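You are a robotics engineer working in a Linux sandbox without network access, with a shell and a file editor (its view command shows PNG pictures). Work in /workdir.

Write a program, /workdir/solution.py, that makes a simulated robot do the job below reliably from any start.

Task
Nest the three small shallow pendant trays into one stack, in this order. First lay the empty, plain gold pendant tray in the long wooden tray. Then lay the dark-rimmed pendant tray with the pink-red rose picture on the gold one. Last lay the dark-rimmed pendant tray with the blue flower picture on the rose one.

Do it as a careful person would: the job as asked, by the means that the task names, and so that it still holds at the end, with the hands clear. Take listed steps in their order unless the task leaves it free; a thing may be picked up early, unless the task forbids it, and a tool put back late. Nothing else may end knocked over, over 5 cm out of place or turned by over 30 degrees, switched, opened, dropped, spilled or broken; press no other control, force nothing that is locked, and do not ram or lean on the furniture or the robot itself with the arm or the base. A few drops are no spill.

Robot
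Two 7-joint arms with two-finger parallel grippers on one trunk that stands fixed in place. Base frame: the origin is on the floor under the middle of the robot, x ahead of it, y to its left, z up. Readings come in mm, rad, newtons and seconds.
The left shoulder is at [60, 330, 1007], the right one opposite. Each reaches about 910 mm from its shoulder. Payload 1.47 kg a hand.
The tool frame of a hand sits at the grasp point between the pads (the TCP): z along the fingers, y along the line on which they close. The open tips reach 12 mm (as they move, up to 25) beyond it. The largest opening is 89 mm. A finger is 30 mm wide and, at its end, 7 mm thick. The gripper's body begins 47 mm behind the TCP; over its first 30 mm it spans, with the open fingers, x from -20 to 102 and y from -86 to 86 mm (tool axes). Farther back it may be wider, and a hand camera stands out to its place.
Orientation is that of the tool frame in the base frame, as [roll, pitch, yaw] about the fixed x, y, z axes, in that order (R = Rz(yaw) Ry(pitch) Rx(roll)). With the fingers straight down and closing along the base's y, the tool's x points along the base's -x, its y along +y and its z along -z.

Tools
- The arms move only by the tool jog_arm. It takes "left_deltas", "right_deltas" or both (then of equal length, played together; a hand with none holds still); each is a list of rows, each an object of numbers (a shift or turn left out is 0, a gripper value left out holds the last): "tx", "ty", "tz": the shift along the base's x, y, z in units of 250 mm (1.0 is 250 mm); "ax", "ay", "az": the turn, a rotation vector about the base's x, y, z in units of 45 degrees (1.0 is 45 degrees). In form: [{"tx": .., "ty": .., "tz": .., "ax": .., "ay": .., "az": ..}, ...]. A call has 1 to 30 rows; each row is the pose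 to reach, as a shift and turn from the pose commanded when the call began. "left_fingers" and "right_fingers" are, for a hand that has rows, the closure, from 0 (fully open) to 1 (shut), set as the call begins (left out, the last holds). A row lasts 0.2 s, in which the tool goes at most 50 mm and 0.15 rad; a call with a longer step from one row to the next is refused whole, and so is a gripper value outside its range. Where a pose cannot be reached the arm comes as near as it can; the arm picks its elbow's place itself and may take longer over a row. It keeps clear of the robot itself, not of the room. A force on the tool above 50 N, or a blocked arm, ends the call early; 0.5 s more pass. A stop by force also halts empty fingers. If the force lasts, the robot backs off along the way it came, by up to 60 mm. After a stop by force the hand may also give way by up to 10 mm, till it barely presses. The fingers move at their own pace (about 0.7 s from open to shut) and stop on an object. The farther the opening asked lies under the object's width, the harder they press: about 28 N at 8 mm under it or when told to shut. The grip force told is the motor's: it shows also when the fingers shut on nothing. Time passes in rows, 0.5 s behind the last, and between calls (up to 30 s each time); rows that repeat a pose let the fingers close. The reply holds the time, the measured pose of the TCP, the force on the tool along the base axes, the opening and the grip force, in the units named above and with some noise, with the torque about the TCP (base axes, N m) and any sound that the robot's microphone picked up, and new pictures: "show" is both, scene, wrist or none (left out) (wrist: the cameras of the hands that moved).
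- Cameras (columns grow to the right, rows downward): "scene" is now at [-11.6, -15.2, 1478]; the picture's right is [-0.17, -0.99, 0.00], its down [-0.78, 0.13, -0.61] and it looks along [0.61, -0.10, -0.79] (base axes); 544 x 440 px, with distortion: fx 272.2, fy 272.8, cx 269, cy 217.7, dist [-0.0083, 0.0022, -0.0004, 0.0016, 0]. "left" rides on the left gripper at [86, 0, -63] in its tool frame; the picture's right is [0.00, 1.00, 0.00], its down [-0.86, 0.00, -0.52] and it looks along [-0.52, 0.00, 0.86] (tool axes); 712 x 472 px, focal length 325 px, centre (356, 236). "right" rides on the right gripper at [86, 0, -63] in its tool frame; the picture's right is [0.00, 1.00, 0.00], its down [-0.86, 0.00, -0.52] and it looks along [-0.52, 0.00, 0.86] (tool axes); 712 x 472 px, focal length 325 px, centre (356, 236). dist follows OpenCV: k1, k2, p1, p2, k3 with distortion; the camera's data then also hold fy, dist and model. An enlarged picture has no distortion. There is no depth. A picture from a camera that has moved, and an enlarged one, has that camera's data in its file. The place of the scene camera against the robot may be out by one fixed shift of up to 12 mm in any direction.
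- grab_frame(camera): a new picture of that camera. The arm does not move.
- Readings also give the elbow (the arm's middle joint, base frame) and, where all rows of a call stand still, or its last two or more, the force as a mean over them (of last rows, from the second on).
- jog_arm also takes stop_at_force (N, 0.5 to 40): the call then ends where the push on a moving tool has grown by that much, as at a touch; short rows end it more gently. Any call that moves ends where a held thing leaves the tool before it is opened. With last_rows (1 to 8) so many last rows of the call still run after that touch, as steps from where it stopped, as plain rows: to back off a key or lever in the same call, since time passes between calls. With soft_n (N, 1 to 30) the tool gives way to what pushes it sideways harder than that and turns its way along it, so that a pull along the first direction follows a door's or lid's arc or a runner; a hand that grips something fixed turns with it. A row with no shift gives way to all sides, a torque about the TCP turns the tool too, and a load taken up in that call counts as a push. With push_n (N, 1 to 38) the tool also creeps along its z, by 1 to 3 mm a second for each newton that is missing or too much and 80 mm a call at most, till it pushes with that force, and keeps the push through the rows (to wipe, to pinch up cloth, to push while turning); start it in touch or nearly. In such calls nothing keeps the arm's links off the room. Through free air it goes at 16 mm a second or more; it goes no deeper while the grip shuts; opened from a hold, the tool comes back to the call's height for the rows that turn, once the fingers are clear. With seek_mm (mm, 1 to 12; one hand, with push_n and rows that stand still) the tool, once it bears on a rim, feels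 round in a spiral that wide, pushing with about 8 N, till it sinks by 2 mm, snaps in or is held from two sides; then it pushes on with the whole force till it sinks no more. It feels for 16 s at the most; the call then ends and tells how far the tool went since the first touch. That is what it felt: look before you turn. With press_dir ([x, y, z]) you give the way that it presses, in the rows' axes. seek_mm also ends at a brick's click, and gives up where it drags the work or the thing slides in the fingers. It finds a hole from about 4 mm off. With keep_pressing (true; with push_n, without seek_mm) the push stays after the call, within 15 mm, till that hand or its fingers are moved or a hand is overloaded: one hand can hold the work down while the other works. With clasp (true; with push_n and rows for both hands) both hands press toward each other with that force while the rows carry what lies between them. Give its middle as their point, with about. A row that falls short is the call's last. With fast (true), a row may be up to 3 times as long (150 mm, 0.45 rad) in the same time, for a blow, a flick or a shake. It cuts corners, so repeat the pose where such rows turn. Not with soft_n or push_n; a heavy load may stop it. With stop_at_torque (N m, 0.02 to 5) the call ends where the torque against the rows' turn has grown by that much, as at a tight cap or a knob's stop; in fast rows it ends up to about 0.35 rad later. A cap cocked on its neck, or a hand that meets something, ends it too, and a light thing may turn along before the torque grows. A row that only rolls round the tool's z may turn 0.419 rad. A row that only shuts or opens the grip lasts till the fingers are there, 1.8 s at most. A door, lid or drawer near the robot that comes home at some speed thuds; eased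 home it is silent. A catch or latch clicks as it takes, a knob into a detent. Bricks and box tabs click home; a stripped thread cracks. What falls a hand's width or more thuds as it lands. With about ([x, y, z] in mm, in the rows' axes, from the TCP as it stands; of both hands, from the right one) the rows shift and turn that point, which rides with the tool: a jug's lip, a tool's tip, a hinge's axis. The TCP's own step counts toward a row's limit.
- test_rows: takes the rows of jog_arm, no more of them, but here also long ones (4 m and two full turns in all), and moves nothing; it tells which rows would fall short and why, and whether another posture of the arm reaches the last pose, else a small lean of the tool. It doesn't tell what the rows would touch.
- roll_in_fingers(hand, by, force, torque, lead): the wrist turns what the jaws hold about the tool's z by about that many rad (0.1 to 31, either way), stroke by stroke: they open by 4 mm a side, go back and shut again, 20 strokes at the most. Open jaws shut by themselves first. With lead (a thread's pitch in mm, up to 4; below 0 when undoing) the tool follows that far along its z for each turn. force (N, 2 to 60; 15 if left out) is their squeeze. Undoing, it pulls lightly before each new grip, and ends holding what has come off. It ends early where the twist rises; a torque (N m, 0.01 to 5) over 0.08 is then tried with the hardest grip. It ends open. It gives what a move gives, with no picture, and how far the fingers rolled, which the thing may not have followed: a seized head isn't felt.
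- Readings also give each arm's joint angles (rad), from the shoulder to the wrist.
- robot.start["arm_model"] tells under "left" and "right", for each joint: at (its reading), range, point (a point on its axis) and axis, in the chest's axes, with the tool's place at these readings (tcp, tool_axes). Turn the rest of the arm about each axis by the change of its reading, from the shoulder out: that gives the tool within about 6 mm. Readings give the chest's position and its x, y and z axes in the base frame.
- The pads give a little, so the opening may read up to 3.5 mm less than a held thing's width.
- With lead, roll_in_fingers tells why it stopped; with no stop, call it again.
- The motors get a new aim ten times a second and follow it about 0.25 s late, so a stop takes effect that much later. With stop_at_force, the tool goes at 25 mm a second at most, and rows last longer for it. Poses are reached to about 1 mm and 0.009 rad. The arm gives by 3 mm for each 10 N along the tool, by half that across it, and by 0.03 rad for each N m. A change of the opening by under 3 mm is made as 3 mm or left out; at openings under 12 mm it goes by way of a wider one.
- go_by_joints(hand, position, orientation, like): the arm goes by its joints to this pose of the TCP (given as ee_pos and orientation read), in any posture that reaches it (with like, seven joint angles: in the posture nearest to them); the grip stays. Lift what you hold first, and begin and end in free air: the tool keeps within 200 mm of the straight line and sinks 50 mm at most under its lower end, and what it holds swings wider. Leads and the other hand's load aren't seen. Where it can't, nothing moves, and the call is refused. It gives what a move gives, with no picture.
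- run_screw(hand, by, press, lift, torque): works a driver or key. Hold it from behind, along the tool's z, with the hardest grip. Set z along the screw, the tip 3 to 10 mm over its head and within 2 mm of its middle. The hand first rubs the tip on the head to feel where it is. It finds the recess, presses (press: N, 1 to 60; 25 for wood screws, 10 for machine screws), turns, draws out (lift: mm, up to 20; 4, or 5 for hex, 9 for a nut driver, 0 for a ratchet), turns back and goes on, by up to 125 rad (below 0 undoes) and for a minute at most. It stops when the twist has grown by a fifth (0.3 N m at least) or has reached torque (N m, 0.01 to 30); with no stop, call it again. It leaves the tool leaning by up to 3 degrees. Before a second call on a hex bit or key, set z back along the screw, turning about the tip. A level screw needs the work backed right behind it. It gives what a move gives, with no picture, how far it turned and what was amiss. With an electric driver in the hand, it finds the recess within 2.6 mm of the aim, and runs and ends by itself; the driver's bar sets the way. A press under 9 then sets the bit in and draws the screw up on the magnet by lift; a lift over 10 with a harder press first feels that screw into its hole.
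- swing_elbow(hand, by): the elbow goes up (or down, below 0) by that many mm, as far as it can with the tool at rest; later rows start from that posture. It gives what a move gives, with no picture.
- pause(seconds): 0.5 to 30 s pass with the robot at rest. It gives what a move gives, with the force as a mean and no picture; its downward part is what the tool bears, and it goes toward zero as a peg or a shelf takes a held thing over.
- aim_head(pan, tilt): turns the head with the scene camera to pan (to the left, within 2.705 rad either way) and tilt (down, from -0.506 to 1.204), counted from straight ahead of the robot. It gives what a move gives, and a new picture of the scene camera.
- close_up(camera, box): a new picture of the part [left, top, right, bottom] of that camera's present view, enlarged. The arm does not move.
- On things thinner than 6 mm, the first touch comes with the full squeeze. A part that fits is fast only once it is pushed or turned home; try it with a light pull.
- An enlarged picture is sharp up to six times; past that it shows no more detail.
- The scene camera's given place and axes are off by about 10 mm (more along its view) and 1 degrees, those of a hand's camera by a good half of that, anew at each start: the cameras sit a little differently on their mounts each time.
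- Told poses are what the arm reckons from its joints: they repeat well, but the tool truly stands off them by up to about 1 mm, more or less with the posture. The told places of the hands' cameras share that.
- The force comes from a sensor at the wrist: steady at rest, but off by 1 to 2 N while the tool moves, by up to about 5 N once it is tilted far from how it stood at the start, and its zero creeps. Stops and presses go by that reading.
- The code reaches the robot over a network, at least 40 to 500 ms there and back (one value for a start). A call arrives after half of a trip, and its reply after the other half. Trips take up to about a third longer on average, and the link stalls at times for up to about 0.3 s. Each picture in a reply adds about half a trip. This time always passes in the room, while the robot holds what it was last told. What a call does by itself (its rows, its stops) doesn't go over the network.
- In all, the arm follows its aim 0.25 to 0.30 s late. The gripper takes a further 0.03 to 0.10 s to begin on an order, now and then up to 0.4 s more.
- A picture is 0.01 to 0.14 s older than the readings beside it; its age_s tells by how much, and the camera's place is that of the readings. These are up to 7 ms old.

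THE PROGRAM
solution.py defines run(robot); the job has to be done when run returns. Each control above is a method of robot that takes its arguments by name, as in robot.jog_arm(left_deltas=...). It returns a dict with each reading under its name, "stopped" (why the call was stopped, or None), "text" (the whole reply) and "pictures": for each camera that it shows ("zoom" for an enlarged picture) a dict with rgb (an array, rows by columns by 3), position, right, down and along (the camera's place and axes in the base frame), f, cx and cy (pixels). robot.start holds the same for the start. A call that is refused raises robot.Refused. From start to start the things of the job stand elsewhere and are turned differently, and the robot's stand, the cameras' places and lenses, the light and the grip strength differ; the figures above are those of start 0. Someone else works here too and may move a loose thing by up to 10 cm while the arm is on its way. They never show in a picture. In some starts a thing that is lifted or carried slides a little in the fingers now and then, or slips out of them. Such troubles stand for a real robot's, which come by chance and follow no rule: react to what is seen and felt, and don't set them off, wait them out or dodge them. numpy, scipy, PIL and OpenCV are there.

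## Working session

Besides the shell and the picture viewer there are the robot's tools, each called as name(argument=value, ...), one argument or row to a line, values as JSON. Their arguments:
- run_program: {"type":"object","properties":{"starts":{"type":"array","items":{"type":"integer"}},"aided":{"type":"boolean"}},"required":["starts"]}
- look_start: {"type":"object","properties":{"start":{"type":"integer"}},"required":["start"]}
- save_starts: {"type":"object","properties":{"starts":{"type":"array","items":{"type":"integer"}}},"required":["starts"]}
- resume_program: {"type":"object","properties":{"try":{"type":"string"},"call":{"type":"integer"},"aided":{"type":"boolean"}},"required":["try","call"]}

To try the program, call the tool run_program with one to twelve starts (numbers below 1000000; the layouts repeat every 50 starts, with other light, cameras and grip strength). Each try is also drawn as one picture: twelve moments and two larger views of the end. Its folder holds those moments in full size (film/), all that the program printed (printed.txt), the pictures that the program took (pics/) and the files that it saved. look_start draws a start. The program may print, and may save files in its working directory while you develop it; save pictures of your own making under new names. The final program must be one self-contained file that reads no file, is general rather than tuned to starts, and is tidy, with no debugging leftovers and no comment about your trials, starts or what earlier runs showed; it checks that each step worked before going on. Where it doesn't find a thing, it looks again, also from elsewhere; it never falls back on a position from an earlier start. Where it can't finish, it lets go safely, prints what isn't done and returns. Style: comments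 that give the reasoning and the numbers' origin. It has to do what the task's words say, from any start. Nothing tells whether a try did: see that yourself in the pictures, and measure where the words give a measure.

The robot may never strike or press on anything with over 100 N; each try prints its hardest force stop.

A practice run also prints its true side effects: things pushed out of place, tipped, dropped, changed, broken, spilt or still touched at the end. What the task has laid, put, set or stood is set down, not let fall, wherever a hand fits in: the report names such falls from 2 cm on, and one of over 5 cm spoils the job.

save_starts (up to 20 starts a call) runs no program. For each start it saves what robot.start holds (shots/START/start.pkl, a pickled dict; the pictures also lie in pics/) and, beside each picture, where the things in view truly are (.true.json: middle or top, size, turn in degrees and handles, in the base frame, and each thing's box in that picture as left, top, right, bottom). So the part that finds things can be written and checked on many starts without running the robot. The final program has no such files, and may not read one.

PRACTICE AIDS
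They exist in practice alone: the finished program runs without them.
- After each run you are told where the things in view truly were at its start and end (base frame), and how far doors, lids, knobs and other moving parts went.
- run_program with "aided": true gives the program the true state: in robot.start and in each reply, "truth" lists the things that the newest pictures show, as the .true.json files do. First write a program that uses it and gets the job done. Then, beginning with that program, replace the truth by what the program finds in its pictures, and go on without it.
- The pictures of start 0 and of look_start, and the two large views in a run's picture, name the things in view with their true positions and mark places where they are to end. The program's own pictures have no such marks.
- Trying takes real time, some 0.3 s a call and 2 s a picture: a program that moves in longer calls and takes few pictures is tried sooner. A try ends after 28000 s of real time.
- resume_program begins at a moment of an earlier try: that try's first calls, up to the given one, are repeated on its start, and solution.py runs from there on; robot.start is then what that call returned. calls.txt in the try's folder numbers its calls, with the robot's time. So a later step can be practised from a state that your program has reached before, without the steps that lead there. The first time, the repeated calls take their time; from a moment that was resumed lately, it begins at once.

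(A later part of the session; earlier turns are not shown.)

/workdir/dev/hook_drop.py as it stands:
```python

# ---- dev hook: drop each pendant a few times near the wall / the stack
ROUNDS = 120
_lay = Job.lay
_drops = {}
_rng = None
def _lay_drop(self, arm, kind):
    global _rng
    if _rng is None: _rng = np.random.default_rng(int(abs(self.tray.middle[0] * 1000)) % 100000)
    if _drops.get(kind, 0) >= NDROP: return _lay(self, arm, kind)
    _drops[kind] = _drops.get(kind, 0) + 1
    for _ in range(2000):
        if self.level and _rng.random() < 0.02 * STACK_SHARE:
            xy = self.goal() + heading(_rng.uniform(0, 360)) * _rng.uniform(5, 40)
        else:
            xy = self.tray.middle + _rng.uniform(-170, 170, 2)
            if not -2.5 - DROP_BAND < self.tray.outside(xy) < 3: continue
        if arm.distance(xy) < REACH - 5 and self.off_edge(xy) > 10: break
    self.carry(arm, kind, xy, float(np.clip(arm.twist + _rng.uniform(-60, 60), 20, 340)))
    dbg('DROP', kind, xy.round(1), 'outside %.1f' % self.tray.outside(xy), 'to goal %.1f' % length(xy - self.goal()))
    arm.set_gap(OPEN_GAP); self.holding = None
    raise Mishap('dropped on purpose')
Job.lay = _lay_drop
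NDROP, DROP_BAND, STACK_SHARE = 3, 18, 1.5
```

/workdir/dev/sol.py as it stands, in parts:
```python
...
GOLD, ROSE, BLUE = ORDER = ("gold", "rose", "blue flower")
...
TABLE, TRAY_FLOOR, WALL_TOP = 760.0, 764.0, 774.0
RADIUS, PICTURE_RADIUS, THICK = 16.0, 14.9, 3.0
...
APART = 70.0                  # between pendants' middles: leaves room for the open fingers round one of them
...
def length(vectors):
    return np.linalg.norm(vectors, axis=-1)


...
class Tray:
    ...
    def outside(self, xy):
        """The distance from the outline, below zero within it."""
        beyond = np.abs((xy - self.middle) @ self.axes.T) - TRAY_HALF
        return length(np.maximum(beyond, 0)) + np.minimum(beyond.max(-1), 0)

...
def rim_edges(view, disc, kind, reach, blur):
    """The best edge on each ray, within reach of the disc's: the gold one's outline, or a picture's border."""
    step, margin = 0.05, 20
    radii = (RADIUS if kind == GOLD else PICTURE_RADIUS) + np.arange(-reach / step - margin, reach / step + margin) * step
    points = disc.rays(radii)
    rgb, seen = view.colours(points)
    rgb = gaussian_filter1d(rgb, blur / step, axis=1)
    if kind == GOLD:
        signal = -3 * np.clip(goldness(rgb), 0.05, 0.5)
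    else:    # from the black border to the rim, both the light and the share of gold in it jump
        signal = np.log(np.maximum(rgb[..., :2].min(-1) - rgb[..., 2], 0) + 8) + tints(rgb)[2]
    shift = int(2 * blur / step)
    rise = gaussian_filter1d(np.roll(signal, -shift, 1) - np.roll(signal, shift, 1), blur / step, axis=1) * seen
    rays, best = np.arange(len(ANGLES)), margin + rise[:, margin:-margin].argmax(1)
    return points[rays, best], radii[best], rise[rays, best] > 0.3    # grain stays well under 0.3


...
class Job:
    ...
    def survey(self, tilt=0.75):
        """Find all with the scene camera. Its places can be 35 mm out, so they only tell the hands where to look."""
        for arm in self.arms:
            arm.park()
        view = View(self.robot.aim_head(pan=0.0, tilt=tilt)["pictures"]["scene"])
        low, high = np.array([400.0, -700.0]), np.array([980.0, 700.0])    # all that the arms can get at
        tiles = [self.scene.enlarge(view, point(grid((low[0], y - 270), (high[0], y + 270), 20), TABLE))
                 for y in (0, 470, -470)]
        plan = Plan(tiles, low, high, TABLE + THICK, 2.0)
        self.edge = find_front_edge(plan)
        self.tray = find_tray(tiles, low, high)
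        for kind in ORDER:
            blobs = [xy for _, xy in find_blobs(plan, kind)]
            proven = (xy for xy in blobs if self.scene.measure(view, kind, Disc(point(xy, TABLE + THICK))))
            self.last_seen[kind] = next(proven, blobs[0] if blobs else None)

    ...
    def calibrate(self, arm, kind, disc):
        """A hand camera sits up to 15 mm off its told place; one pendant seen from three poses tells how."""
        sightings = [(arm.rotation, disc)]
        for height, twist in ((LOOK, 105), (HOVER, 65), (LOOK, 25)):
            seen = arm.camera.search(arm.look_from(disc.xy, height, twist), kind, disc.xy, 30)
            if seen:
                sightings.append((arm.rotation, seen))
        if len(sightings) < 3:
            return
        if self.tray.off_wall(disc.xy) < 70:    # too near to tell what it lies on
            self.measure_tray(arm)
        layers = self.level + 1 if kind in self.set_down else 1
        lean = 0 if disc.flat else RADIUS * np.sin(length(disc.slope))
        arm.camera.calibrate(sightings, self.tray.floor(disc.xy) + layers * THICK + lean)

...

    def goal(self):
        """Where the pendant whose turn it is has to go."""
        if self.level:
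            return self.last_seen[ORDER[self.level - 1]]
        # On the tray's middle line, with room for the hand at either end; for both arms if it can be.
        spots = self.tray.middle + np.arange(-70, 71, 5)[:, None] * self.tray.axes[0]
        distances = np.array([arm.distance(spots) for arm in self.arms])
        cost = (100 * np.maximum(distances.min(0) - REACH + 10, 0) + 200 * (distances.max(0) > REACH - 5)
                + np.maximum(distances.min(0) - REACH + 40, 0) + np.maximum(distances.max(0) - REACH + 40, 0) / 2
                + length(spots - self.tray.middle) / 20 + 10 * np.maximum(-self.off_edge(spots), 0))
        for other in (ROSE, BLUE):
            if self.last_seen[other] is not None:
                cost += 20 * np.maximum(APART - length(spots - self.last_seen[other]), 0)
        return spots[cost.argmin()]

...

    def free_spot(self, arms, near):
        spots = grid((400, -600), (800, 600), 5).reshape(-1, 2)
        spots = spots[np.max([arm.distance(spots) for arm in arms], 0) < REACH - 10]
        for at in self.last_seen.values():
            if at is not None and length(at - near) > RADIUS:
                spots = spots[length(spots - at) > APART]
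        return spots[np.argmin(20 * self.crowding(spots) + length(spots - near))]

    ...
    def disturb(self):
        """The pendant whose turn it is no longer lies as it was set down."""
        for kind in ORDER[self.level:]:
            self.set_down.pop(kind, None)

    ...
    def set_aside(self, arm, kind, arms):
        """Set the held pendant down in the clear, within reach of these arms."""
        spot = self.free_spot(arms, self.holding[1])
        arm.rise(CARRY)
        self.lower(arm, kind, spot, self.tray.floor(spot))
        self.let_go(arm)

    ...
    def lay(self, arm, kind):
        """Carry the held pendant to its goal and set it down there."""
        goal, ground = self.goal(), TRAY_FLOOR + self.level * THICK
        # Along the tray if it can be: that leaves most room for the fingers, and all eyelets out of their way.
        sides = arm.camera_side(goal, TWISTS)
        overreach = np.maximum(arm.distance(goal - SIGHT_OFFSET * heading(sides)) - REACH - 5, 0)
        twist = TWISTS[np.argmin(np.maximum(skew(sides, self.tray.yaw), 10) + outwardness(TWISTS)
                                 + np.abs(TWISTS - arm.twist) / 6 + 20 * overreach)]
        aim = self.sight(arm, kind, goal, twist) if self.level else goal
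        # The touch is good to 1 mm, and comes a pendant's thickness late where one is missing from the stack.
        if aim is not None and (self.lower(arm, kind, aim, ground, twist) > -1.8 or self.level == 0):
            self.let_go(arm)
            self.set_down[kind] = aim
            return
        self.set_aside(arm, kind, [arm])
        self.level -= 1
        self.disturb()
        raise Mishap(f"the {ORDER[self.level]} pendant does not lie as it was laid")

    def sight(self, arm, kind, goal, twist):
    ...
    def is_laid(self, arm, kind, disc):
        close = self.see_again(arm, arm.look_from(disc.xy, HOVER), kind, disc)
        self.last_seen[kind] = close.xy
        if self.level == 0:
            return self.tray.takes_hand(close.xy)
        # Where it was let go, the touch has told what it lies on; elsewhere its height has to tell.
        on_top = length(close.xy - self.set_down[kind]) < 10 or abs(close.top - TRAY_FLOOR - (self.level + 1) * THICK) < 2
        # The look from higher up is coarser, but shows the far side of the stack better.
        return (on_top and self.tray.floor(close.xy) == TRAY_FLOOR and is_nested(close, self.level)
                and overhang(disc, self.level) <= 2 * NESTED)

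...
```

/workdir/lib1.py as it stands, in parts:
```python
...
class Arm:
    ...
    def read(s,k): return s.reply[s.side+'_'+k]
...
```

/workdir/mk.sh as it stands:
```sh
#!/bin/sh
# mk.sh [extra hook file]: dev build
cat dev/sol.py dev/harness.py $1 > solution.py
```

```bash
cd /workdir && python - <<'E'
s=open('dev/sol.py').read()
def rep(a,b,n=1):
    global s
    assert s.count(a)==n,(s.count(a),a)
    s=s.replace(a,b)
rep('''        for other in (ROSE, BLUE):
            if self.last_seen[other] is not None:
                cost += 20 * np.maximum(APART - length(spots - self.last_seen[other]), 0)
''','''        for at in self.others(GOLD):
            cost += 20 * (self.tray.outside(at) < 0) * np.maximum(APART - length(spots - at), 0)
''')
rep('''    def goal(self):
''','''    def others(self, kind):
        return [at for other, at in self.last_seen.items() if other != kind and at is not None]

    def goal(self):
''')
rep('''    def free_spot(self, arms, near):''','''    def free_spot(self, kind, arms, near):''')
rep('''        for at in self.last_seen.values():
            if at is not None and length(at - near) > RADIUS:
                spots = spots[length(spots - at) > APART]
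''','''        for at in self.others(kind):
            spots = spots[length(spots - at) > APART]
''')
rep('''self.free_spot(arms, self.holding[1])''','''self.free_spot(kind, arms, self.holding[1])''')
rep('''        for kind in ORDER:
            blobs = [xy''','''        for kind in ORDER[self.level:]:
            blobs = [xy''')
rep('''        self.level -= 1
        self.disturb()
''','''        self.level -= 1
        self.disturb()
        arm.camera.calibrated = False    # the fault may also have been the camera's
''')
rep('''        on_top = length(close.xy - self.set_down[kind]) < 10 or abs(close.top - TRAY_FLOOR - (self.level + 1) * THICK) < 2
''','''        on_top = (length(close.xy - self.set_down[kind]) < 10
                  or abs(close.top - TRAY_FLOOR - (self.level + 1) * THICK) < 2)
''')
rep('''    radii = (RADIUS if kind == GOLD else PICTURE_RADIUS) + np.arange(-reach / step - margin, reach / step + margin) * step
''','''    radius = RADIUS if kind == GOLD else PICTURE_RADIUS
    radii = radius + np.arange(-reach / step - margin, reach / step + margin) * step
''')
open('dev/sol.py','w').write(s)
E
./mk.sh dev/hook_drop.py; python -c "
import ast;ast.parse(open('/workdir/solution.py').read())"; grep -n "tray_known\|put_down" solution.py
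```

```text
(no output)
```

```bash
cd /workdir && python - <<'E'
s=open('dev/sol.py').read()
a='''        layers = self.level + 1 if kind in self.set_down else 1
'''
assert a in s
s=s.replace(a,'''        layers = self.level + 1 if disc.flat and length(disc.xy - self.goal()) < 2 * RADIUS else 1
''')
open('dev/sol.py','w').write(s)
E
./mk.sh dev/hook_drop.py
```

```text
(no output)
```

run_program(
  starts=[12,58,16,19],
  aided=true,
)

```text
start 12: the program ran to its end; ended at 1089 s after 746 calls; force stops 0; side effects: none; picture: runs/015_start12/film.png
truly, at the start (base frame, mm): empty pendant tray middle [528.0, -93.0, 761.0], turned -124.0 degrees; work tray top [638.0, 153.0, 764.0], turned -86.0 degrees; rose pendant middle [558.0, 414.0, 761.0], turned 47.0 degrees; bluebell pendant middle [522.0, -433.0, 761.0], turned -143.0 degrees; wooden work tray middle [638.0, 153.0, 767.0], turned -86.0 degrees; punch lever middle [873.0, 335.0, 870.0], turned to -18.0 degrees (shut -18.0, open 8.0); punch drawer middle [832.0, 335.0, 770.0], slid to 0.0 (shut 0.0, open 135.0); ochre-inked charm middle [811.0, -3.0, 764.0], turned -52.0 degrees; punch ram middle [880.0, 335.0, 834.0], slid to -17.6 (shut -18.0, open 8.0); purple patterned card middle [795.0, 445.0, 760.0], turned -87.0 degrees; circle punch middle [860.0, 335.0, 810.0], turned -90.0 degrees; finished flower charm middle [893.0, 71.0, 764.0], turned -62.0 degrees; twine loop middle [914.0, 98.0, 761.0]
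truly, at the end (base frame, mm): empty pendant tray middle [659.0, 76.0, 765.0], turned -14.0 degrees; work tray top [651.0, 135.0, 764.0], turned -85.0 degrees; rose pendant middle [656.0, 77.0, 768.0], turned 28.0 degrees; bluebell pendant middle [644.0, 27.0, 765.0], turned -92.0 degrees; kraft price tag middle [752.0, 660.0, 760.0], turned -90.0 degrees; kraft price tag middle [755.0, 745.0, 760.0], turned -90.0 degrees; heat tool switch middle [830.0, -605.0, 814.0], slid to 0.0 (shut 0.0, open 10.0)
truly, parts that move: punch lever turns from -18 (shut) to 8 (open) degrees: -18 at the start, -18 to -18 on the way, -18 at the end; punch drawer slides from 0 (shut) to 135 (open) mm: 0 at the start, 0 to 0 on the way, 0 at the end; punch ram slides from -18 (shut) to 8 (open) mm: -17.6 at the start, -17.6 to -17.6 on the way, -17.6 at the end; heat tool switch slides from 0 (shut) to 10 (open) mm: 0 at the start, 0 to 0 on the way, 0 at the end
Looking again: dropped on purpose
Looking again: dropped on purpose
Looking again: dropped on purpose
Looking again: dropped on purpose
Looking again: dropped on purpose
Looking again: dropped on purpose
Looking again: dropped on purpose
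Looking again: dropped on purpose
Looking again: a pendant is hemmed in
Looking again: a pendant is hemmed in
Looking again: a pendant is hemmed in
Looking again: a pendant is hemmed in
Looking again: a pendant is hemmed in
Looking again: a pendant is hemmed in
Looking again: a pendant is hemmed in
Looking again: a pendant is hemmed in
Looking again: a pendant is hemmed in
Not finished, as the blue flower pendant cannot be got from where it lies. Still to be laid: blue flower.

start 58: the program ran to its end; ended at 607 s after 433 calls; force stops 0; side effects: none; picture: runs/015_start58/film.png
truly, at the start (base frame, mm): empty pendant tray middle [652.0, -338.0, 761.0], turned -49.0 degrees; work tray top [600.0, -29.0, 764.0], turned -4.0 degrees; rose pendant middle [560.0, 308.0, 761.0], turned 109.0 degrees; bluebell pendant middle [569.0, -232.0, 761.0], turned 104.0 degrees; wooden work tray middle [600.0, -29.0, 767.0], turned -4.0 degrees; heat tool switch middle [830.0, -555.0, 814.0], slid to 0.0 (shut 0.0, open 10.0)
truly, at the end (base frame, mm): empty pendant tray middle [671.0, -40.0, 765.0], turned 83.0 degrees; work tray top [593.0, -34.0, 764.0], turned -5.0 degrees; rose pendant middle [661.0, -41.0, 768.0], turned 101.0 degrees; bluebell pendant middle [569.0, -232.0, 761.0], turned 104.0 degrees; kraft price tag middle [752.0, 710.0, 760.0], turned -90.0 degrees; kraft price tag middle [755.0, 795.0, 760.0], turned -90.0 degrees; heat tool switch middle [830.0, -555.0, 814.0], slid to 0.0 (shut 0.0, open 10.0); plywood round middle [810.0, 590.0, 761.0], turned -50.0 degrees
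truly, parts that move: heat tool switch slides from 0 (shut) to 10 (open) mm: 0 at the start, 0 to 0 on the way, 0 at the end; punch drawer slides from 0 (shut) to 135 (open) mm: 0 at the start, 0 to 0 on the way, 0 at the end; punch lever turns from -18 (shut) to 8 (open) degrees: -18 at the start, -18 to -18 on the way, -18 at the end; punch ram slides from -18 (shut) to 8 (open) mm: -17.6 at the start, -17.6 to -17.6 on the way, -17.6 at the end
Looking again: dropped on purpose
Looking again: dropped on purpose
Looking again: dropped on purpose
Looking again: the fingers did not come down beside the pendant
Looking again: the fingers did not come down beside the pendant
Looking again: the rose pendant is not in the fingers
Looking again: the rose pendant is not in the fingers
Looking again: dropped on purpose
Looking again: dropped on purpose
Looking again: the gold pendant does not lie as it was laid
Not finished, as the gold pendant is not to be found. Still to be laid: gold, rose, blue flower.

start 16: the program ran to its end; ended at 614 s after 441 calls; force stops 0; side effects: none; picture: runs/015_start16/film.png
truly, at the start (base frame, mm): empty pendant tray middle [703.0, -303.0, 761.0], turned 104.0 degrees; work tray top [685.0, -21.0, 764.0], turned 131.0 degrees; rose pendant middle [672.0, 391.0, 761.0], turned -14.0 degrees; bluebell pendant middle [789.0, -187.0, 761.0], turned 133.0 degrees; wooden work tray middle [685.0, -21.0, 767.0], turned 131.0 degrees
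truly, at the end (base frame, mm): empty pendant tray middle [638.0, 30.0, 765.0], turned -158.0 degrees; work tray top [679.0, -14.0, 764.0], turned 131.0 degrees; rose pendant middle [643.0, 32.0, 768.0], turned -100.0 degrees; bluebell pendant middle [641.0, 30.0, 771.0], turned -162.0 degrees
truly, parts that move: punch drawer slides from 0 (shut) to 135 (open) mm: 0 at the start, 0 to 0 on the way, 0 at the end; punch lever turns from -18 (shut) to 8 (open) degrees: -18 at the start, -18 to -18 on the way, -18 at the end; punch ram slides from -18 (shut) to 8 (open) mm: -17.6 at the start, -17.6 to -17.6 on the way, -17.6 at the end
Looking again: dropped on purpose
Looking again: dropped on purpose
Looking again: dropped on purpose
Looking again: dropped on purpose
Looking again: dropped on purpose
Looking again: dropped on purpose
Looking again: the rose pendant is not in the fingers
Looking again: dropped on purpose
Looking again: the blue flower pendant is not in the fingers
Looking again: dropped on purpose
The three pendant trays are nested in the wooden tray.

start 19: the program ran to its end; ended at 599 s after 443 calls; force stops 0; side effects: none; picture: runs/015_start19/film.png
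truly, at the start (base frame, mm): empty pendant tray middle [701.0, -248.0, 761.0], turned -76.0 degrees; work tray top [651.0, 120.0, 764.0], turned 71.0 degrees; rose pendant middle [730.0, 423.0, 761.0], turned 132.0 degrees; bluebell pendant middle [601.0, -153.0, 761.0], turned 123.0 degrees; wooden work tray middle [651.0, 120.0, 767.0], turned 71.0 degrees; flat glue brush middle [858.0, -235.0, 764.0], turned 73.0 degrees
truly, at the end (base frame, mm): empty pendant tray middle [647.0, 44.0, 765.0], turned -10.0 degrees; work tray top [667.0, 109.0, 764.0], turned 75.0 degrees; rose pendant middle [646.0, 36.0, 768.0], turned 158.0 degrees; bluebell pendant middle [645.0, 36.0, 771.0], turned 148.0 degrees; kraft price tag middle [802.0, 760.0, 760.0], turned -90.0 degrees
truly, parts that move: punch drawer slides from 0 (shut) to 135 (open) mm: 0 at the start, 0 to 0 on the way, 0 at the end; punch lever turns from -18 (shut) to 8 (open) degrees: -18 at the start, -18 to -18 on the way, -18 at the end; punch ram slides from -18 (shut) to 8 (open) mm: -17.6 at the start, -17.6 to -17.6 on the way, -17.6 at the end
Looking again: dropped on purpose
Looking again: dropped on purpose
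Looking again: dropped on purpose
Looking again: dropped on purpose
Looking again: dropped on purpose
Looking again: dropped on purpose
Looking again: dropped on purpose
Looking again: dropped on purpose
Looking again: dropped on purpose
The three pendant trays are nested in the wooden tray.
```

```bash
cd /workdir && python brief.py 015_start58; python brief.py 015_start12 | tail -42
```

```text
===== 015_start58
#25 (right, Disc([ 649.2 -340.3 763. ] tilt 0.7 eye 40.0)) | empt [ 649.  -340.6] z763 t0 e41 tray [600, -29] -4
#30 Tray([600. -28.] 176.2) | tray [600, -29] -4
    plan_grip  ([ 649.2 -340.3], 30.0, 45.0, 760.0)
     td  0.2
    DROP gold [658.  22.] outside -1.3 to goal 76.6
#43 (right, Disc([657.3 21.4 778.1] tilt 1.4 eye 88.0)) | empt [656.7  21. ] z777 t0 e85 tray [600, -29] -4
#46 Tray([600. -28.] 176.2) | tray [600, -29] -4
    plan_grip  ([657.3  21.4], 305.0, 57.0, 764.0)
    lower (right, gold, [660. -25.], 764.0)
     td  -0.5
#61 (right, Disc([659.5 -25.9 768.4] tilt 0.6 eye 92.0)) | empt [659.9 -27. ] z767 t0 e89 tray [600, -29] -4
#64 Tray([599. -27.] 176.2) | tray [600, -29] -4
    plan_grip  ([659.5 -25.9], 75.0, 45.0, 764.0)
     td  0.4
    DROP gold [543.9 -63.8] outside -14.6 to goal 66.3
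#78 (right, Disc([545.3 -61.7 771.9] tilt 19.6 eye 148.0)) | empt [545.  -63.6] z780 t20 e139 tray [596, -30] -4
#81 Tray([596. -30.] 176.2) | tray [596, -30] -4
    plan_grip  ([545.5 -54.2], 60.0, 57.0, 764.0)
    lower (right, gold, [555. -35.], 764.0)
     td  0.1
#95 (right, Disc([555.3 -43. 768.1] tilt 1.6 eye 124.0)) | empt [555.2 -43.3] z767 t0 e124 tray [596, -30] -4
#98 Tray([596. -28.] 176.2) | tray [596, -30] -4
    plan_grip  ([554.8 -41.5], 80.0, 45.0, 764.0)
     td  0.0
    DROP gold [622.4   6.8] outside -18.6 to goal 43.7
#111 (right, Disc([625.9  5.6 772.8] tilt 21.1 eye 176.0)) | empt [625.    5.9] z778 t21 e178 tray [594, -31] -4
#114 Tray([595. -30.] 176.2) | tray [594, -31] -4
    plan_grip  ([625.2  -3.3], 55.0, 57.0, 764.0)
    lower (right, gold, [625. -25.], 764.0)
     td  -0.6
#128 (right, Disc([630. -15.9 768.2] tilt 0.8 eye 180.0)) | empt [630.  -16.1] z767 t0 e178 tray [594, -31] -4
#131 Tray([595. -29.] 176.5) | tray [594, -31] -4
    plan_grip  ([630.  -15.9], 330.0, 45.0, 764.0)
     td  2.3
    !! pick_up Mishap('the fingers did not come down beside the pendant')
#141 (right, Disc([629.6 -15.2 767.9] tilt 1.6 eye 180.0)) | empt [630.  -16.1] z767 t0 e178 tray [595, -31] -4
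#144 Tray([594. -29.] 176.5) | tray [595, -31] -4
    plan_grip  ([628.1 -15.1], 330.0, 45.0, 764.0)
     td  2.3
    !! pick_up Mishap('the fingers did not come down beside the pendant')
#153 (right, Disc([629.5 -14.9 768. ] tilt 2.2 eye 180.0)) | empt [630.  -16.1] z767 t0 e178 tray [595, -30] -4
#156 Tray([594. -29.] 176.5) | tray [595, -30] -4
    plan_slide  ([613.5 -22.9], [-22.4 -11.2], [177.6 177.5])
     td  -1.3
#167 (right, Disc([615.8 -21.8 767.7] tilt 0.5 eye 176.0)) | empt [615.  -23.1] z767 t0 e178 tray [595, -30] -4
#170 Tray([595. -29.] 176.5) | tray [595, -30] -4
    plan_grip  ([615.8 -21.8], 315.0, 45.0, 764.0)
     td  0.0
    lower (right, gold, [595. -29.], 764.0, 320.0)
     td  -0.1
#185 (right, Disc([595.6 -27.4 768.3] tilt 2.0 eye 184.0)) | empt [596.  -28.8] z767 t0 e183 tray [593, -34] -5
#188 Tray([593. -32.] 175.2) | tray [593, -34] -5
    is_laid  -> True
#209 (left, Disc([564.9 308.8 762.4] tilt 0.4 eye 200.0)) | tray [593, -34] -5 rose [563.8 309.3] z763 t0 e199
#212 Tray([593. -34.] 174.5) | tray [593, -34] -5
    plan_grip  ([564.9 308.8], 35.0, 45.0, 760.0)
     td  0.2
    !! pick_up Mishap('the rose pendant is not in the fingers')
#223 (left, Disc([566. 305.3 762.5] tilt 0.3 eye 200.0)) | tray [593, -34] -5 rose [564.7 305.4] z763 t0 e201
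#226 Tray([592. -34.] 174.5) | tray [593, -34] -5
    plan_grip  ([566.  305.3], 20.0, 45.0, 760.0)
     td  0.4
#238 (left, Disc([564.3 305. 762.6] tilt 0.4 eye 212.0)) | tray [593, -34] -5 rose [563.4 305.1] z763 t0 e212
#241 Tray([593. -33.] 174.8) | tray [593, -34] -5
    plan_grip  ([564.3 305. ], 45.0, 45.0, 760.0)
     td  0.3
    DROP rose [589.1 -57.3] outside -30.5 to goal 30.1
#257 (right, Disc([588.2 -58.4 768. ] tilt 5.5 eye 196.0)) | tray [593, -34] -5 rose [587.9 -59. ] z771 t5 e195
#260 Tray([593. -32.] 175.0) | tray [593, -34] -5
    plan_grip  ([588.2 -58.4], 50.0, 57.0, 764.0)
    lower (right, rose, [ 590. -130.], 760.0)
     td  2.4
#274 (right, Disc([ 590.6 -129.8 762.3] tilt 0.2 eye 196.0)) | tray [593, -34] -5 rose [ 589.9 -131. ] z763 t0 e195
#277 Tray([593. -32.] 175.0) | tray [593, -34] -5
    plan_grip  ([ 590.6 -129.8], 340.0, 45.0, 760.0)
     td  0.7
    DROP rose [585.8 -33.6] outside -52.8 to goal 11.7
#291 (right, Disc([585.4 -31.8 769.3] tilt 0.3 eye 200.0)) | tray [593, -34] -5 rose [584.8 -32.6] z770 t0 e200
#294 Tray([593. -33.] 175.2) | tray [593, -34] -5
    plan_grip  ([585.4 -31.8], 340.0, 45.0, 764.0)
    lower (right, rose, [665. -40.], 764.0)
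     td  1.6
    !! lay Mishap('the gold pendant does not lie as it was laid')
    !! locate Unfinished('the gold pendant is not to be found')
    plan_slide  ([641.   27.9], [-10.6 -22.7], [271.  271.6])
     td  -0.6
#698 (left, Disc([640.2 28.6 767.1] tilt 0.4 eye 0.0)) | tray [651, 135] -85 blue [640.   27.1] z767 t0 e358
#701 Tray([651. 137.] 95.5) | tray [651, 135] -85
    plan_grip  None
    !! plan_slide Mishap('a pendant is hemmed in')
    !! slide Mishap('a pendant is hemmed in')
#703 (left, Disc([640.1 28.7 767. ] tilt 0.4 eye 0.0)) | tray [651, 135] -85 blue [640.   27.1] z767 t0 e358
#706 Tray([651. 137.] 95.8) | tray [651, 135] -85
    plan_grip  None
    !! plan_slide Mishap('a pendant is hemmed in')
    !! slide Mishap('a pendant is hemmed in')
#708 (left, Disc([640.3 28.5 767. ] tilt 0.4 eye 0.0)) | tray [651, 135] -85 blue [640.   27.1] z767 t0 e358
#711 Tray([651. 137.] 95.8) | tray [651, 135] -85
    !! plan_slide Mishap('a pendant is hemmed in')
    !! slide Mishap('a pendant is hemmed in')
#713 (left, Disc([640.5 28.9 767. ] tilt 0.4 eye 0.0)) | tray [651, 135] -85 blue [640.   27.1] z767 t0 e358
#716 Tray([651. 137.] 95.8) | tray [651, 135] -85
    plan_grip  None
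    !! plan_slide Mishap('a pendant is hemmed in')
    !! slide Mishap('a pendant is hemmed in')
#718 (left, Disc([640.5 28.6 766.9] tilt 0.4 eye 0.0)) | tray [651, 135] -85 blue [640.   27.1] z767 t0 e358
#721 Tray([651. 137.] 95.5) | tray [651, 135] -85
    plan_grip  None
    !! plan_slide Mishap('a pendant is hemmed in')
    !! slide Mishap('a pendant is hemmed in')
#723 (left, Disc([640.5 28.8 766.8] tilt 0.4 eye 0.0)) | tray [651, 135] -85 blue [640.   27.1] z767 t0 e358
#726 Tray([651. 137.] 95.8) | tray [651, 135] -85
    !! plan_slide Mishap('a pendant is hemmed in')
    !! slide Mishap('a pendant is hemmed in')
#728 (left, Disc([640.7 28.9 767.2] tilt 0.3 eye 0.0)) | tray [651, 135] -85 blue [640.   27.1] z767 t0 e358
#731 Tray([651. 137.] 95.8) | tray [651, 135] -85
    plan_grip  None
    !! plan_slide Mishap('a pendant is hemmed in')
    !! slide Mishap('a pendant is hemmed in')
#733 (left, Disc([640.4 28.8 766.9] tilt 0.3 eye 0.0)) | tray [651, 135] -85 blue [640.   27.1] z767 t0 e358
#736 Tray([651. 137.] 95.8) | tray [651, 135] -85
    plan_grip  None
    !! plan_slide Mishap('a pendant is hemmed in')
    !! slide Mishap('a pendant is hemmed in')
#738 (left, Disc([640.3 28.8 767.2] tilt 0.4 eye 0.0)) | tray [651, 135] -85 blue [640.   27.1] z767 t0 e358
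#741 Tray([651. 137.] 95.8) | tray [651, 135] -85
```

```bash
cd /workdir && grep -n "" runs/015_start58/debug.txt | sed -n '/#291/,$p' | cut -c1-210 | head -70; python brief.py 015_start12 | head -150 | tail -75 | head -45
```

```text
375:      #291 r t406 2 [585.2 -32.3 889.9] F [0.2, 0.4, -0.1] gap 88.8 q [-0.3, 0.9, 1.2, 1.5, -0.8, 1.4, -2.3] 
376:     measure (view, rose, Disc([586.9 -32.  764. ] tilt 0.0 eye None)) -> Disc([585.4 -31.8 769.3] tilt 0.3 eye 200.0) #293
377:   locate  -> (right, Disc([585.4 -31.8 769.3] tilt 0.3 eye 200.0)) obst ([601.4 -25.8], [ 573.4 -225.8], [596. -28.]) TRUE empt [594.  -27.7] z767 t0 e184; tray [593.0, -34.0, 764.0] -5.0; rose [584.8 -32.
378:>> measure_tray (right)
379:      #294 r t408 2 [544.2 -41.  959.9] F [0.3, 0.2, 0.4] gap 88.8 q [-0.4, 0.7, 1.4, 1.6, -0.7, 1.4, -2.3] 
380:   measure_tray  -> None Tray([593. -33.] 175.2) TRUE empt [594.  -27.7] z767 t0 e184; tray [593.0, -34.0, 764.0] -5.0; rose [584.8 -32.6] z770 t0 e200; blue [ 572.9 -231. ] z763 t0 e194
381:     plan_grip (right, Disc([585.4 -31.8 769.3] tilt 0.3 eye 200.0), True) -> ([585.4 -31.8], 340.0, 45.0, 764.0) 
382:>> pick_up (right, rose, Disc([585.4 -31.8 769.3] tilt 0.3 eye 200.0), ([585.4 -31.8], 340.0, 45.0, 764.0), 1)
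383:      #296 r t411 2 [585.4 -32.  891.6] F [0.0, 0.1, 0.1] gap 88.8 q [-0.3, 0.9, 1.2, 1.5, -0.8, 1.4, -2.3] 
384:      #297 r t413 3 [585.9 -32.  799.6] F [0.2, 0.3, -0.3] gap 44.7 q [-0.3, 1.0, 1.1, 1.6, -0.9, 1.2, -2.3] 
385:     measure (view, rose, Disc([585.4 -31.8 769.3] tilt 0.3 eye 200.0)) -> Disc([585.3 -31.9 770.1] tilt 0.3 eye 200.0) #299
386:      #300 r t418 17 [585.  -31.8 765.4] F [0.1, 0.1, 0.1] gap 44.7 q [-0.3, 1.0, 1.1, 1.6, -1.0, 1.1, -2.3] 
387:      #301 r t419 1 [585.2 -31.4 765.9] F [0.3, 0.3, 0.2] gap 31.2 q [-0.3, 1.0, 1.1, 1.6, -1.0, 1.2, -2.3] 
388:      #302 r t420 3 [585.1 -32.1 782.7] F [0.0, 0.3, -0.3] gap 31.2 q [-0.3, 1.0, 1.1, 1.6, -0.9, 1.2, -2.3] 
389:>> lay (right, rose)
390:>> sight (right, rose, [596. -28.], 335.0)
391:      #303 r t422 2 [631.8 -25.  783.2] F [-0.1, 0.3, 0.0] gap 31.2 q [-0.1, 1.1, 1.1, 1.3, -0.9, 1.3, -2.3] 
392:     measure (view, gold, Disc([636.  -25.5 767. ] tilt 0.0 eye None)) -> None #305
393:     measure (view, gold, Disc([667.5 -22.5 767. ] tilt 0.0 eye None)) -> None #306
394:>> set_aside (right, rose, (right))
395:     free_spot (rose, (right), [585.3 -31.9]) -> [665. -40.] 
396:>> lower (right, rose, [665. -40.], 764.0)
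397:      #307 r t424 2 [665.1 -40.  782.7] F [-0.3, 0.3, -0.1] gap 31.2 q [-0.1, 1.1, 1.0, 1.2, -0.9, 1.3, -2.3] 
398:      #308 r t425 3 [665.3 -39.8 769.8] F [0.1, 0.0, -0.3] gap 31.2 q [-0.1, 1.2, 1.0, 1.2, -0.9, 1.3, -2.3] 
399:      #309 r t427 10 [665.3 -40.9 765.6] F [0.3, 0.4, 0.0] gap 31.2 q [-0.1, 1.2, 1.0, 1.2, -0.9, 1.3, -2.3] stopped in row 5 (right hand): the force on the tool changed by as much as was a
400:     touch_down ([665. -40. 764.]) -> 1.6 
401:   lower  -> 1.6 
402:      #310 r t428 1 [665.3 -41.  765.6] F [0.2, 0.3, 0.0] gap 44.4 q [-0.1, 1.2, 1.0, 1.2, -0.9, 1.3, -2.3] 
403:      #311 r t429 3 [664.7 -40.6 800.3] F [0.4, 0.5, -0.1] gap 44.4 q [-0.1, 1.1, 1.0, 1.2, -0.9, 1.3, -2.3] 
404:!! lay Mishap('the gold pendant does not lie as it was laid')
405:>> locate (gold)
406:      #312 r t431 3 [595.8 -27.5 890.2] F [0.2, 0.4, 0.1] gap 88.8 q [-0.2, 0.9, 1.2, 1.4, -0.8, 1.4, -2.3] 
407:     measure (view, gold, Disc([684. -39. 764.] tilt 0.0 eye None)) -> None #314
408:     measure (view, gold, Disc([655.5 -40.5 764. ] tilt 0.0 eye None)) -> None #315
409:     measure (view, gold, Disc([789.   43.5 764. ] tilt 0.0 eye None)) -> None #316
410:     measure (view, gold, Disc([ 570.  -220.5  764. ] tilt 0.0 eye None)) -> None #317
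411:      #318 r t437 20 [596.5 -28.6 925. ] F [0.3, 0.2, -0.1] gap 88.8 q [-0.0, 0.7, 0.8, 1.4, -0.5, 1.3, -0.0] 
412:      #319 r t442 20 [596.1 -27.2 960. ] F [0.3, 0.1, -0.2] gap 88.8 q [0.2, 0.5, 0.4, 1.3, -0.2, 1.3, 2.2] 
413:     measure (view, gold, Disc([681. -39. 764.] tilt 0.0 eye None)) -> None #321
414:     measure (view, gold, Disc([649.5 -42.  764. ] tilt 0.0 eye None)) -> None #322
415:     measure (view, gold, Disc([789.   43.5 764. ] tilt 0.0 eye None)) -> None #323
416:      #324 r t447 18 [595.6 -27.6 889.5] F [0.4, 0.4, -0.1] gap 88.8 q [-0.0, 0.7, 0.7, 1.4, -0.5, 1.2, 0.3] 
417:     measure (view, gold, Disc([681. -39. 764.] tilt 0.0 eye None)) -> None #326
418:      #327 r t452 16 [596.3 -28.  890.3] F [0.2, 0.3, -0.3] gap 88.8 q [-0.2, 0.8, 1.1, 1.4, -0.7, 1.3, -1.5] 
419:     measure (view, gold, Disc([682.5 -39.  764. ] tilt 0.0 eye None)) -> None #329
420:     measure (view, gold, Disc([654. -39. 764.] tilt 0.0 eye None)) -> None #330
421:     measure (view, gold, Disc([789.   43.5 764. ] tilt 0.0 eye None)) -> None #331
422:     measure (view, gold, Disc([ 570.  -220.5  764. ] tilt 0.0 eye None)) -> None #332
423:>> survey (0.8)
424:      #333 r t455 1 [595.8 -28.1 890.1] F [0.2, 0.1, 0.0] gap 88.5 q [-0.2, 0.8, 1.1, 1.4, -0.7, 1.3, -1.5] 
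425:      #334 r t460 24 [ 522.6 -344.1  942.5] F [0.2, 0.6, 0.1] gap 88.8 q [-0.9, -0.0, 0.8, 2.1, 0.0, 1.1, 0.2] 
426:      #335 r t466 24 [ 451.3 -659.9  995.3] F [0.2, 0.4, 0.2] gap 88.8 q [-1.2, 0.1, 0.6, 1.7, -0.1, 1.3, 2.5] 
427:      #336 r t467 0 [ 450. -660.  995.] F [0.3, 0.4, -0.1] gap 88.8 q [-0.6, 0.1, -0.1, 1.8, 0.0, 1.3, 2.4] 
428:     measure (view, gold, Disc([894. -88. 763.] tilt 0.0 eye None)) -> Disc([898.4 -87.8 759.8] tilt 13.7 eye 160.0) #341
429:     measure (view, rose, Disc([704. -72. 763.] tilt 0.0 eye None)) -> Disc([699.6 -70.3 768. ] tilt 1.8 eye 184.0) #342
430:     measure (view, blue flower, Disc([ 602. -268.  763.] tilt 0.0 eye None)) -> Disc([ 600.5 -265.1  765.5] tilt 0.6 eye 188.0) #343
431:   survey  -> None (Tray([644. -64.] 175.0), (496.0, 0.0), [894. -88.], [704. -72.], [ 602. -268.]) TRUE empt [675.  -40.5] z767 t0 e173; tray [593.0, -34.0, 764.0] -5.0; rose [664.9 -40.2] z770 t0 e191; bl
432:      #344 r t475 14 [ 724.2 -138.2  891.3] F [0.5, -0.1, 0.7] gap 88.8 q [0.2, 0.9, 0.2, 0.8, -0.2, 1.4, 2.5] 
433:     measure (view, gold, Disc([851.5 -55.5 764. ] tilt 0.0 eye None)) -> None #346
434:     measure (view, gold, Disc([ 826. -225.  764.] tilt 0.0 eye None)) -> None #347
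435:     measure (view, gold, Disc([808.  42. 764.] tilt 0.0 eye None)) -> None #348
436:     measure (view, gold, Disc([ 991.  -202.5  764. ] tilt 0.0 eye None)) -> None #349
437:      #350 r t478 4 [ 704.7 -142.   958.7] F [0.1, 0.3, -0.4] gap 88.5 q [0.2, 0.8, 0.3, 0.8, -0.2, 1.5, 2.2] 
438:     measure (view, gold, Disc([853.  -55.5 764. ] tilt 0.0 eye None)) -> None #352
439:     measure (view, gold, Disc([ 827.5 -219.   764. ] tilt 0.0 eye None)) -> None #353
440:     measure (view, gold, Disc([808.  42. 764.] tilt 0.0 eye None)) -> None #354
441:     measure (view, gold, Disc([ 991.  -202.5  764. ] tilt 0.0 eye None)) -> None #355
442:      #356 r t484 18 [ 723.4 -137.9  890.7] F [0.2, 0.3, -0.1] gap 88.5 q [0.0, 1.0, 0.6, 0.8, -0.5, 1.4, 0.2] 
443:     measure (view, gold, Disc([ 830.5 -216.   764. ] tilt 0.0 eye None)) -> None #358
444:      #359 r t489 16 [ 723.3 -137.7  888.6] F [0.3, 0.2, -0.6] gap 88.5 q [-0.0, 1.0, 0.8, 0.8, -0.7, 1.5, -1.7] 
     td  -0.4
#270 (left, Disc([658.9 67.2 769.3] tilt 0.4 eye 120.0)) | tray [651, 131] -85 rose [658.9  66.5] z770 t0 e118
#273 Tray([650. 131.] 95.8) | tray [651, 131] -85
    is_laid  -> True
#293 (right, Disc([ 518.7 -430.7 762.8] tilt 0.3 eye 304.0)) | tray [651, 131] -85 blue [ 519.6 -429.8] z763 t0 e307
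#296 Tray([650. 130.] 95.5) | tray [651, 131] -85
    plan_grip  ([ 518.7 -430.7], 330.0, 45.0, 760.0)
     td  0.1
    lower (right, blue flower, [ 535. -175.], 760.0)
     td  -0.6
#316 (left, Disc([ 534.9 -174.3 761.7] tilt 0.5 eye 336.0)) | tray [651, 131] -85 blue [ 534.3 -175.4] z763 t0 e337
#319 Tray([651. 133.] 95.2) | tray [651, 131] -85
    plan_grip  ([ 534.9 -174.3], 35.0, 45.0, 760.0)
     td  -0.3
    DROP blue flower [649.9 257.6] outside -10.8 to goal 191.1
#332 (left, Disc([651.7 252.6 772.5] tilt 24.0 eye 4.0)) | tray [651, 131] -85 blue [652. 253.] z780 t24 e0
#335 Tray([651. 134.] 95.5) | tray [651, 131] -85
    plan_grip  None
    nudge (left, blue flower, Disc([651.7 252.6 772.5] tilt 24.0 eye 4.0))
#342 (left, Disc([653.4 246. 766.3] tilt 0.6 eye 4.0)) | tray [651, 131] -85 blue [654.  244.9] z767 t0 e2
#345 Tray([651. 133.] 95.2) | tray [651, 131] -85
    plan_grip  None
    plan_slide  ([649.4 218. ], [ -3.5 -24.7], [269.3 272.4])
     td  -0.1
#357 (left, Disc([649.1 220.2 766.9] tilt 0.3 eye 4.0)) | tray [651, 131] -85 blue [650.  218.9] z767 t0 e2
#360 Tray([651. 133.] 95.5) | tray [651, 131] -85
    plan_grip  ([649.1 220.2], 20.0, 45.0, 764.0)
     td  -0.1
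    DROP blue flower [698.7  57.8] outside -14.7 to goal 40.8
#374 (left, Disc([696.2 57.9 772.8] tilt 24.5 eye 16.0)) | tray [651, 135] -85 blue [697.1  57.2] z782 t22 e11
#377 Tray([651. 137.] 95.5) | tray [651, 135] -85
    plan_grip  None
    nudge (left, blue flower, Disc([696.2  57.9 772.8] tilt 24.5 eye 16.0))
#385 (left, Disc([685.2 54.9 766.4] tilt 0.4 eye 0.0)) | tray [651, 135] -85 blue [685.   54.1] z767 t0 e359
#388 Tray([650. 138.] 95.2) | tray [651, 135] -85
    plan_grip  None
    plan_slide  ([685.2  34.9], [-16.1 -19.2], [253.2 255. ])
     td  -0.2
#399 (left, Disc([684.7 33.2 766.9] tilt 0.4 eye 0.0)) | tray [651, 135] -85 blue [685.  32.] z767 t0 e0
#402 Tray([651. 137.] 96.0) | tray [651, 135] -85
    plan_grip  None
    plan_slide  ([668.7  29.2], [-24.3  -6.1], [219.1 220.2])
     td  -0.6
#413 (left, Disc([667.2 28.7 766.5] tilt 0.6 eye 0.0)) | tray [651, 135] -85 blue [667.  28.] z767 t0 e0
#416 Tray([650. 136.] 96.0) | tray [651, 135] -85
```

```bash
cd /workdir && grep -n "" runs/015_start58/debug.txt | sed -n '/#128/,/#153/p' | cut -c1-210 | head -50
```

```text
162:      #128 r t174 2 [626.5 -24.8 889.4] F [0.1, 0.2, -0.3] gap 88.8 q [0.4, 0.7, 0.2, 1.3, -0.1, 1.2, 2.2] 
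163:     measure (view, gold, Disc([630.3 -14.7 764. ] tilt 0.0 eye None)) -> Disc([630.  -15.9 768.2] tilt 0.8 eye 180.0) #130
164:   locate  -> (right, Disc([630.  -15.9 768.2] tilt 0.8 eye 180.0)) obst () TRUE empt [630.  -16.1] z767 t0 e178; tray [594.0, -31.0, 764.0] -4.0; rose [563.8 309.3] z763 t0 e199; blue [ 572.9 -231. ] z763 
165:>> measure_tray (right)
166:      #131 r t176 3 [589.5 -79.6 959.2] F [0.1, 0.2, -0.7] gap 88.8 q [0.3, 0.4, 0.2, 1.5, -0.1, 1.3, 2.2] 
167:   measure_tray  -> None Tray([595. -29.] 176.5) TRUE empt [630.  -16.1] z767 t0 e178; tray [594.0, -31.0, 764.0] -4.0; rose [563.8 309.3] z763 t0 e199; blue [ 572.9 -231. ] z763 t0 e194
168:     plan_grip (right, Disc([630.  -15.9 768.2] tilt 0.8 eye 180.0), False) -> ([630.  -15.9], 330.0, 45.0, 764.0) 
169:>> pick_up (right, gold, Disc([630.  -15.9 768.2] tilt 0.8 eye 180.0), ([630.  -15.9], 330.0, 45.0, 764.0), 0)
170:      #133 r t182 21 [611.  -47.3 923.9] F [0.2, 0.1, -0.4] gap 88.8 q [0.1, 0.6, 0.6, 1.4, -0.3, 1.3, -0.1] 
171:      #134 r t187 20 [630.1 -15.2 890.7] F [0.1, -0.2, -0.3] gap 88.8 q [-0.0, 0.9, 0.9, 1.2, -0.7, 1.4, -2.3] 
172:      #135 r t188 3 [630.6 -16.  800.5] F [0.0, 0.0, 0.4] gap 45.3 q [-0.0, 1.0, 0.9, 1.3, -0.8, 1.2, -2.2] 
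173:     measure (view, gold, Disc([630.  -15.9 768.2] tilt 0.8 eye 180.0)) -> Disc([629.9 -15.5 767.4] tilt 1.5 eye 180.0) #137
174:      #138 r t191 7 [628.8 -16.3 767.8] F [0.2, 0.0, 0.1] gap 45.3 q [-0.0, 1.0, 0.8, 1.3, -0.8, 1.1, -2.2] 
175:      #139 r t192 9 [630.4 -16.  764.8] F [0.3, -0.1, 0.8] gap 45.3 q [-0.0, 1.0, 0.8, 1.3, -0.8, 1.1, -2.2] stopped in row 4 (right hand): the force on the tool changed by as much as was a
176:     touch_down ([629.9 -15.5 762.5]) -> 2.3 
177:!! pick_up Mishap('the fingers did not come down beside the pendant')
178:>> locate (gold)
179:      #140 r t194 3 [629.8 -15.5 799.8] F [-0.2, 0.0, -0.1] gap 45.3 q [-0.0, 1.0, 0.9, 1.3, -0.7, 1.2, -2.3] 
180:      #141 r t195 3 [629.9 -16.4 889.9] F [0.1, 0.0, -0.3] gap 88.8 q [-0.0, 0.9, 0.9, 1.2, -0.7, 1.4, -2.3] 
181:     measure (view, gold, Disc([631.  -14.9 764. ] tilt 0.0 eye None)) -> Disc([629.6 -15.2 767.9] tilt 1.6 eye 180.0) #143
182:   locate  -> (right, Disc([629.6 -15.2 767.9] tilt 1.6 eye 180.0)) obst () TRUE empt [630.  -16.1] z767 t0 e178; tray [595.0, -31.0, 764.0] -4.0; rose [563.8 309.3] z763 t0 e199; blue [ 572.9 -231. ] z763 
183:>> measure_tray (right)
184:      #144 r t197 3 [545.4 -28.3 960.2] F [0.0, 0.4, 0.1] gap 88.8 q [-0.3, 0.6, 1.1, 1.5, -0.5, 1.4, -2.3] 
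185:   measure_tray  -> None Tray([594. -29.] 176.5) TRUE empt [630.  -16.1] z767 t0 e178; tray [595.0, -31.0, 764.0] -4.0; rose [563.8 309.3] z763 t0 e199; blue [ 572.9 -231. ] z763 t0 e194
186:     plan_grip (right, Disc([629.6 -15.2 767.9] tilt 1.6 eye 180.0), False) -> ([628.1 -15.1], 330.0, 45.0, 764.0) 
187:>> pick_up (right, gold, Disc([629.6 -15.2 767.9] tilt 1.6 eye 180.0), ([628.1 -15.1], 330.0, 45.0, 764.0), 0)
188:      #146 r t199 3 [628.  -15.1 890. ] F [0.0, 0.1, 0.2] gap 88.8 q [-0.0, 0.9, 0.9, 1.2, -0.7, 1.4, -2.3] 
189:      #147 r t201 3 [627.6 -14.4 800.6] F [0.1, 0.3, 0.2] gap 44.4 q [-0.0, 1.0, 0.9, 1.3, -0.7, 1.2, -2.3] 
190:     measure (view, gold, Disc([629.6 -15.2 767.9] tilt 1.6 eye 180.0)) -> Disc([630.1 -15.1 767.4] tilt 1.1 eye 180.0) #149
191:      #150 r t203 7 [628.6 -15.6 768.1] F [0.2, 0.3, -0.1] gap 44.4 q [-0.0, 1.0, 0.8, 1.3, -0.8, 1.1, -2.2] 
192:      #151 r t205 10 [628.7 -15.4 764.8] F [-0.1, -0.2, 0.4] gap 44.4 q [-0.0, 1.0, 0.8, 1.3, -0.8, 1.1, -2.2] stopped in row 5 (right hand): the force on the tool changed by as much as was a
193:     touch_down ([628.6 -15.  762.5]) -> 2.3 
194:!! pick_up Mishap('the fingers did not come down beside the pendant')
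195:>> locate (gold)
196:      #152 r t206 3 [628.5 -16.2 799.8] F [-0.1, 0.0, 0.1] gap 44.4 q [-0.0, 1.0, 0.8, 1.3, -0.7, 1.2, -2.3] 
197:      #153 r t208 3 [629.4 -14.2 889.8] F [0.1, 0.1, -0.2] gap 88.8 q [-0.0, 0.9, 0.9, 1.2, -0.6, 1.4, -2.3] 
```

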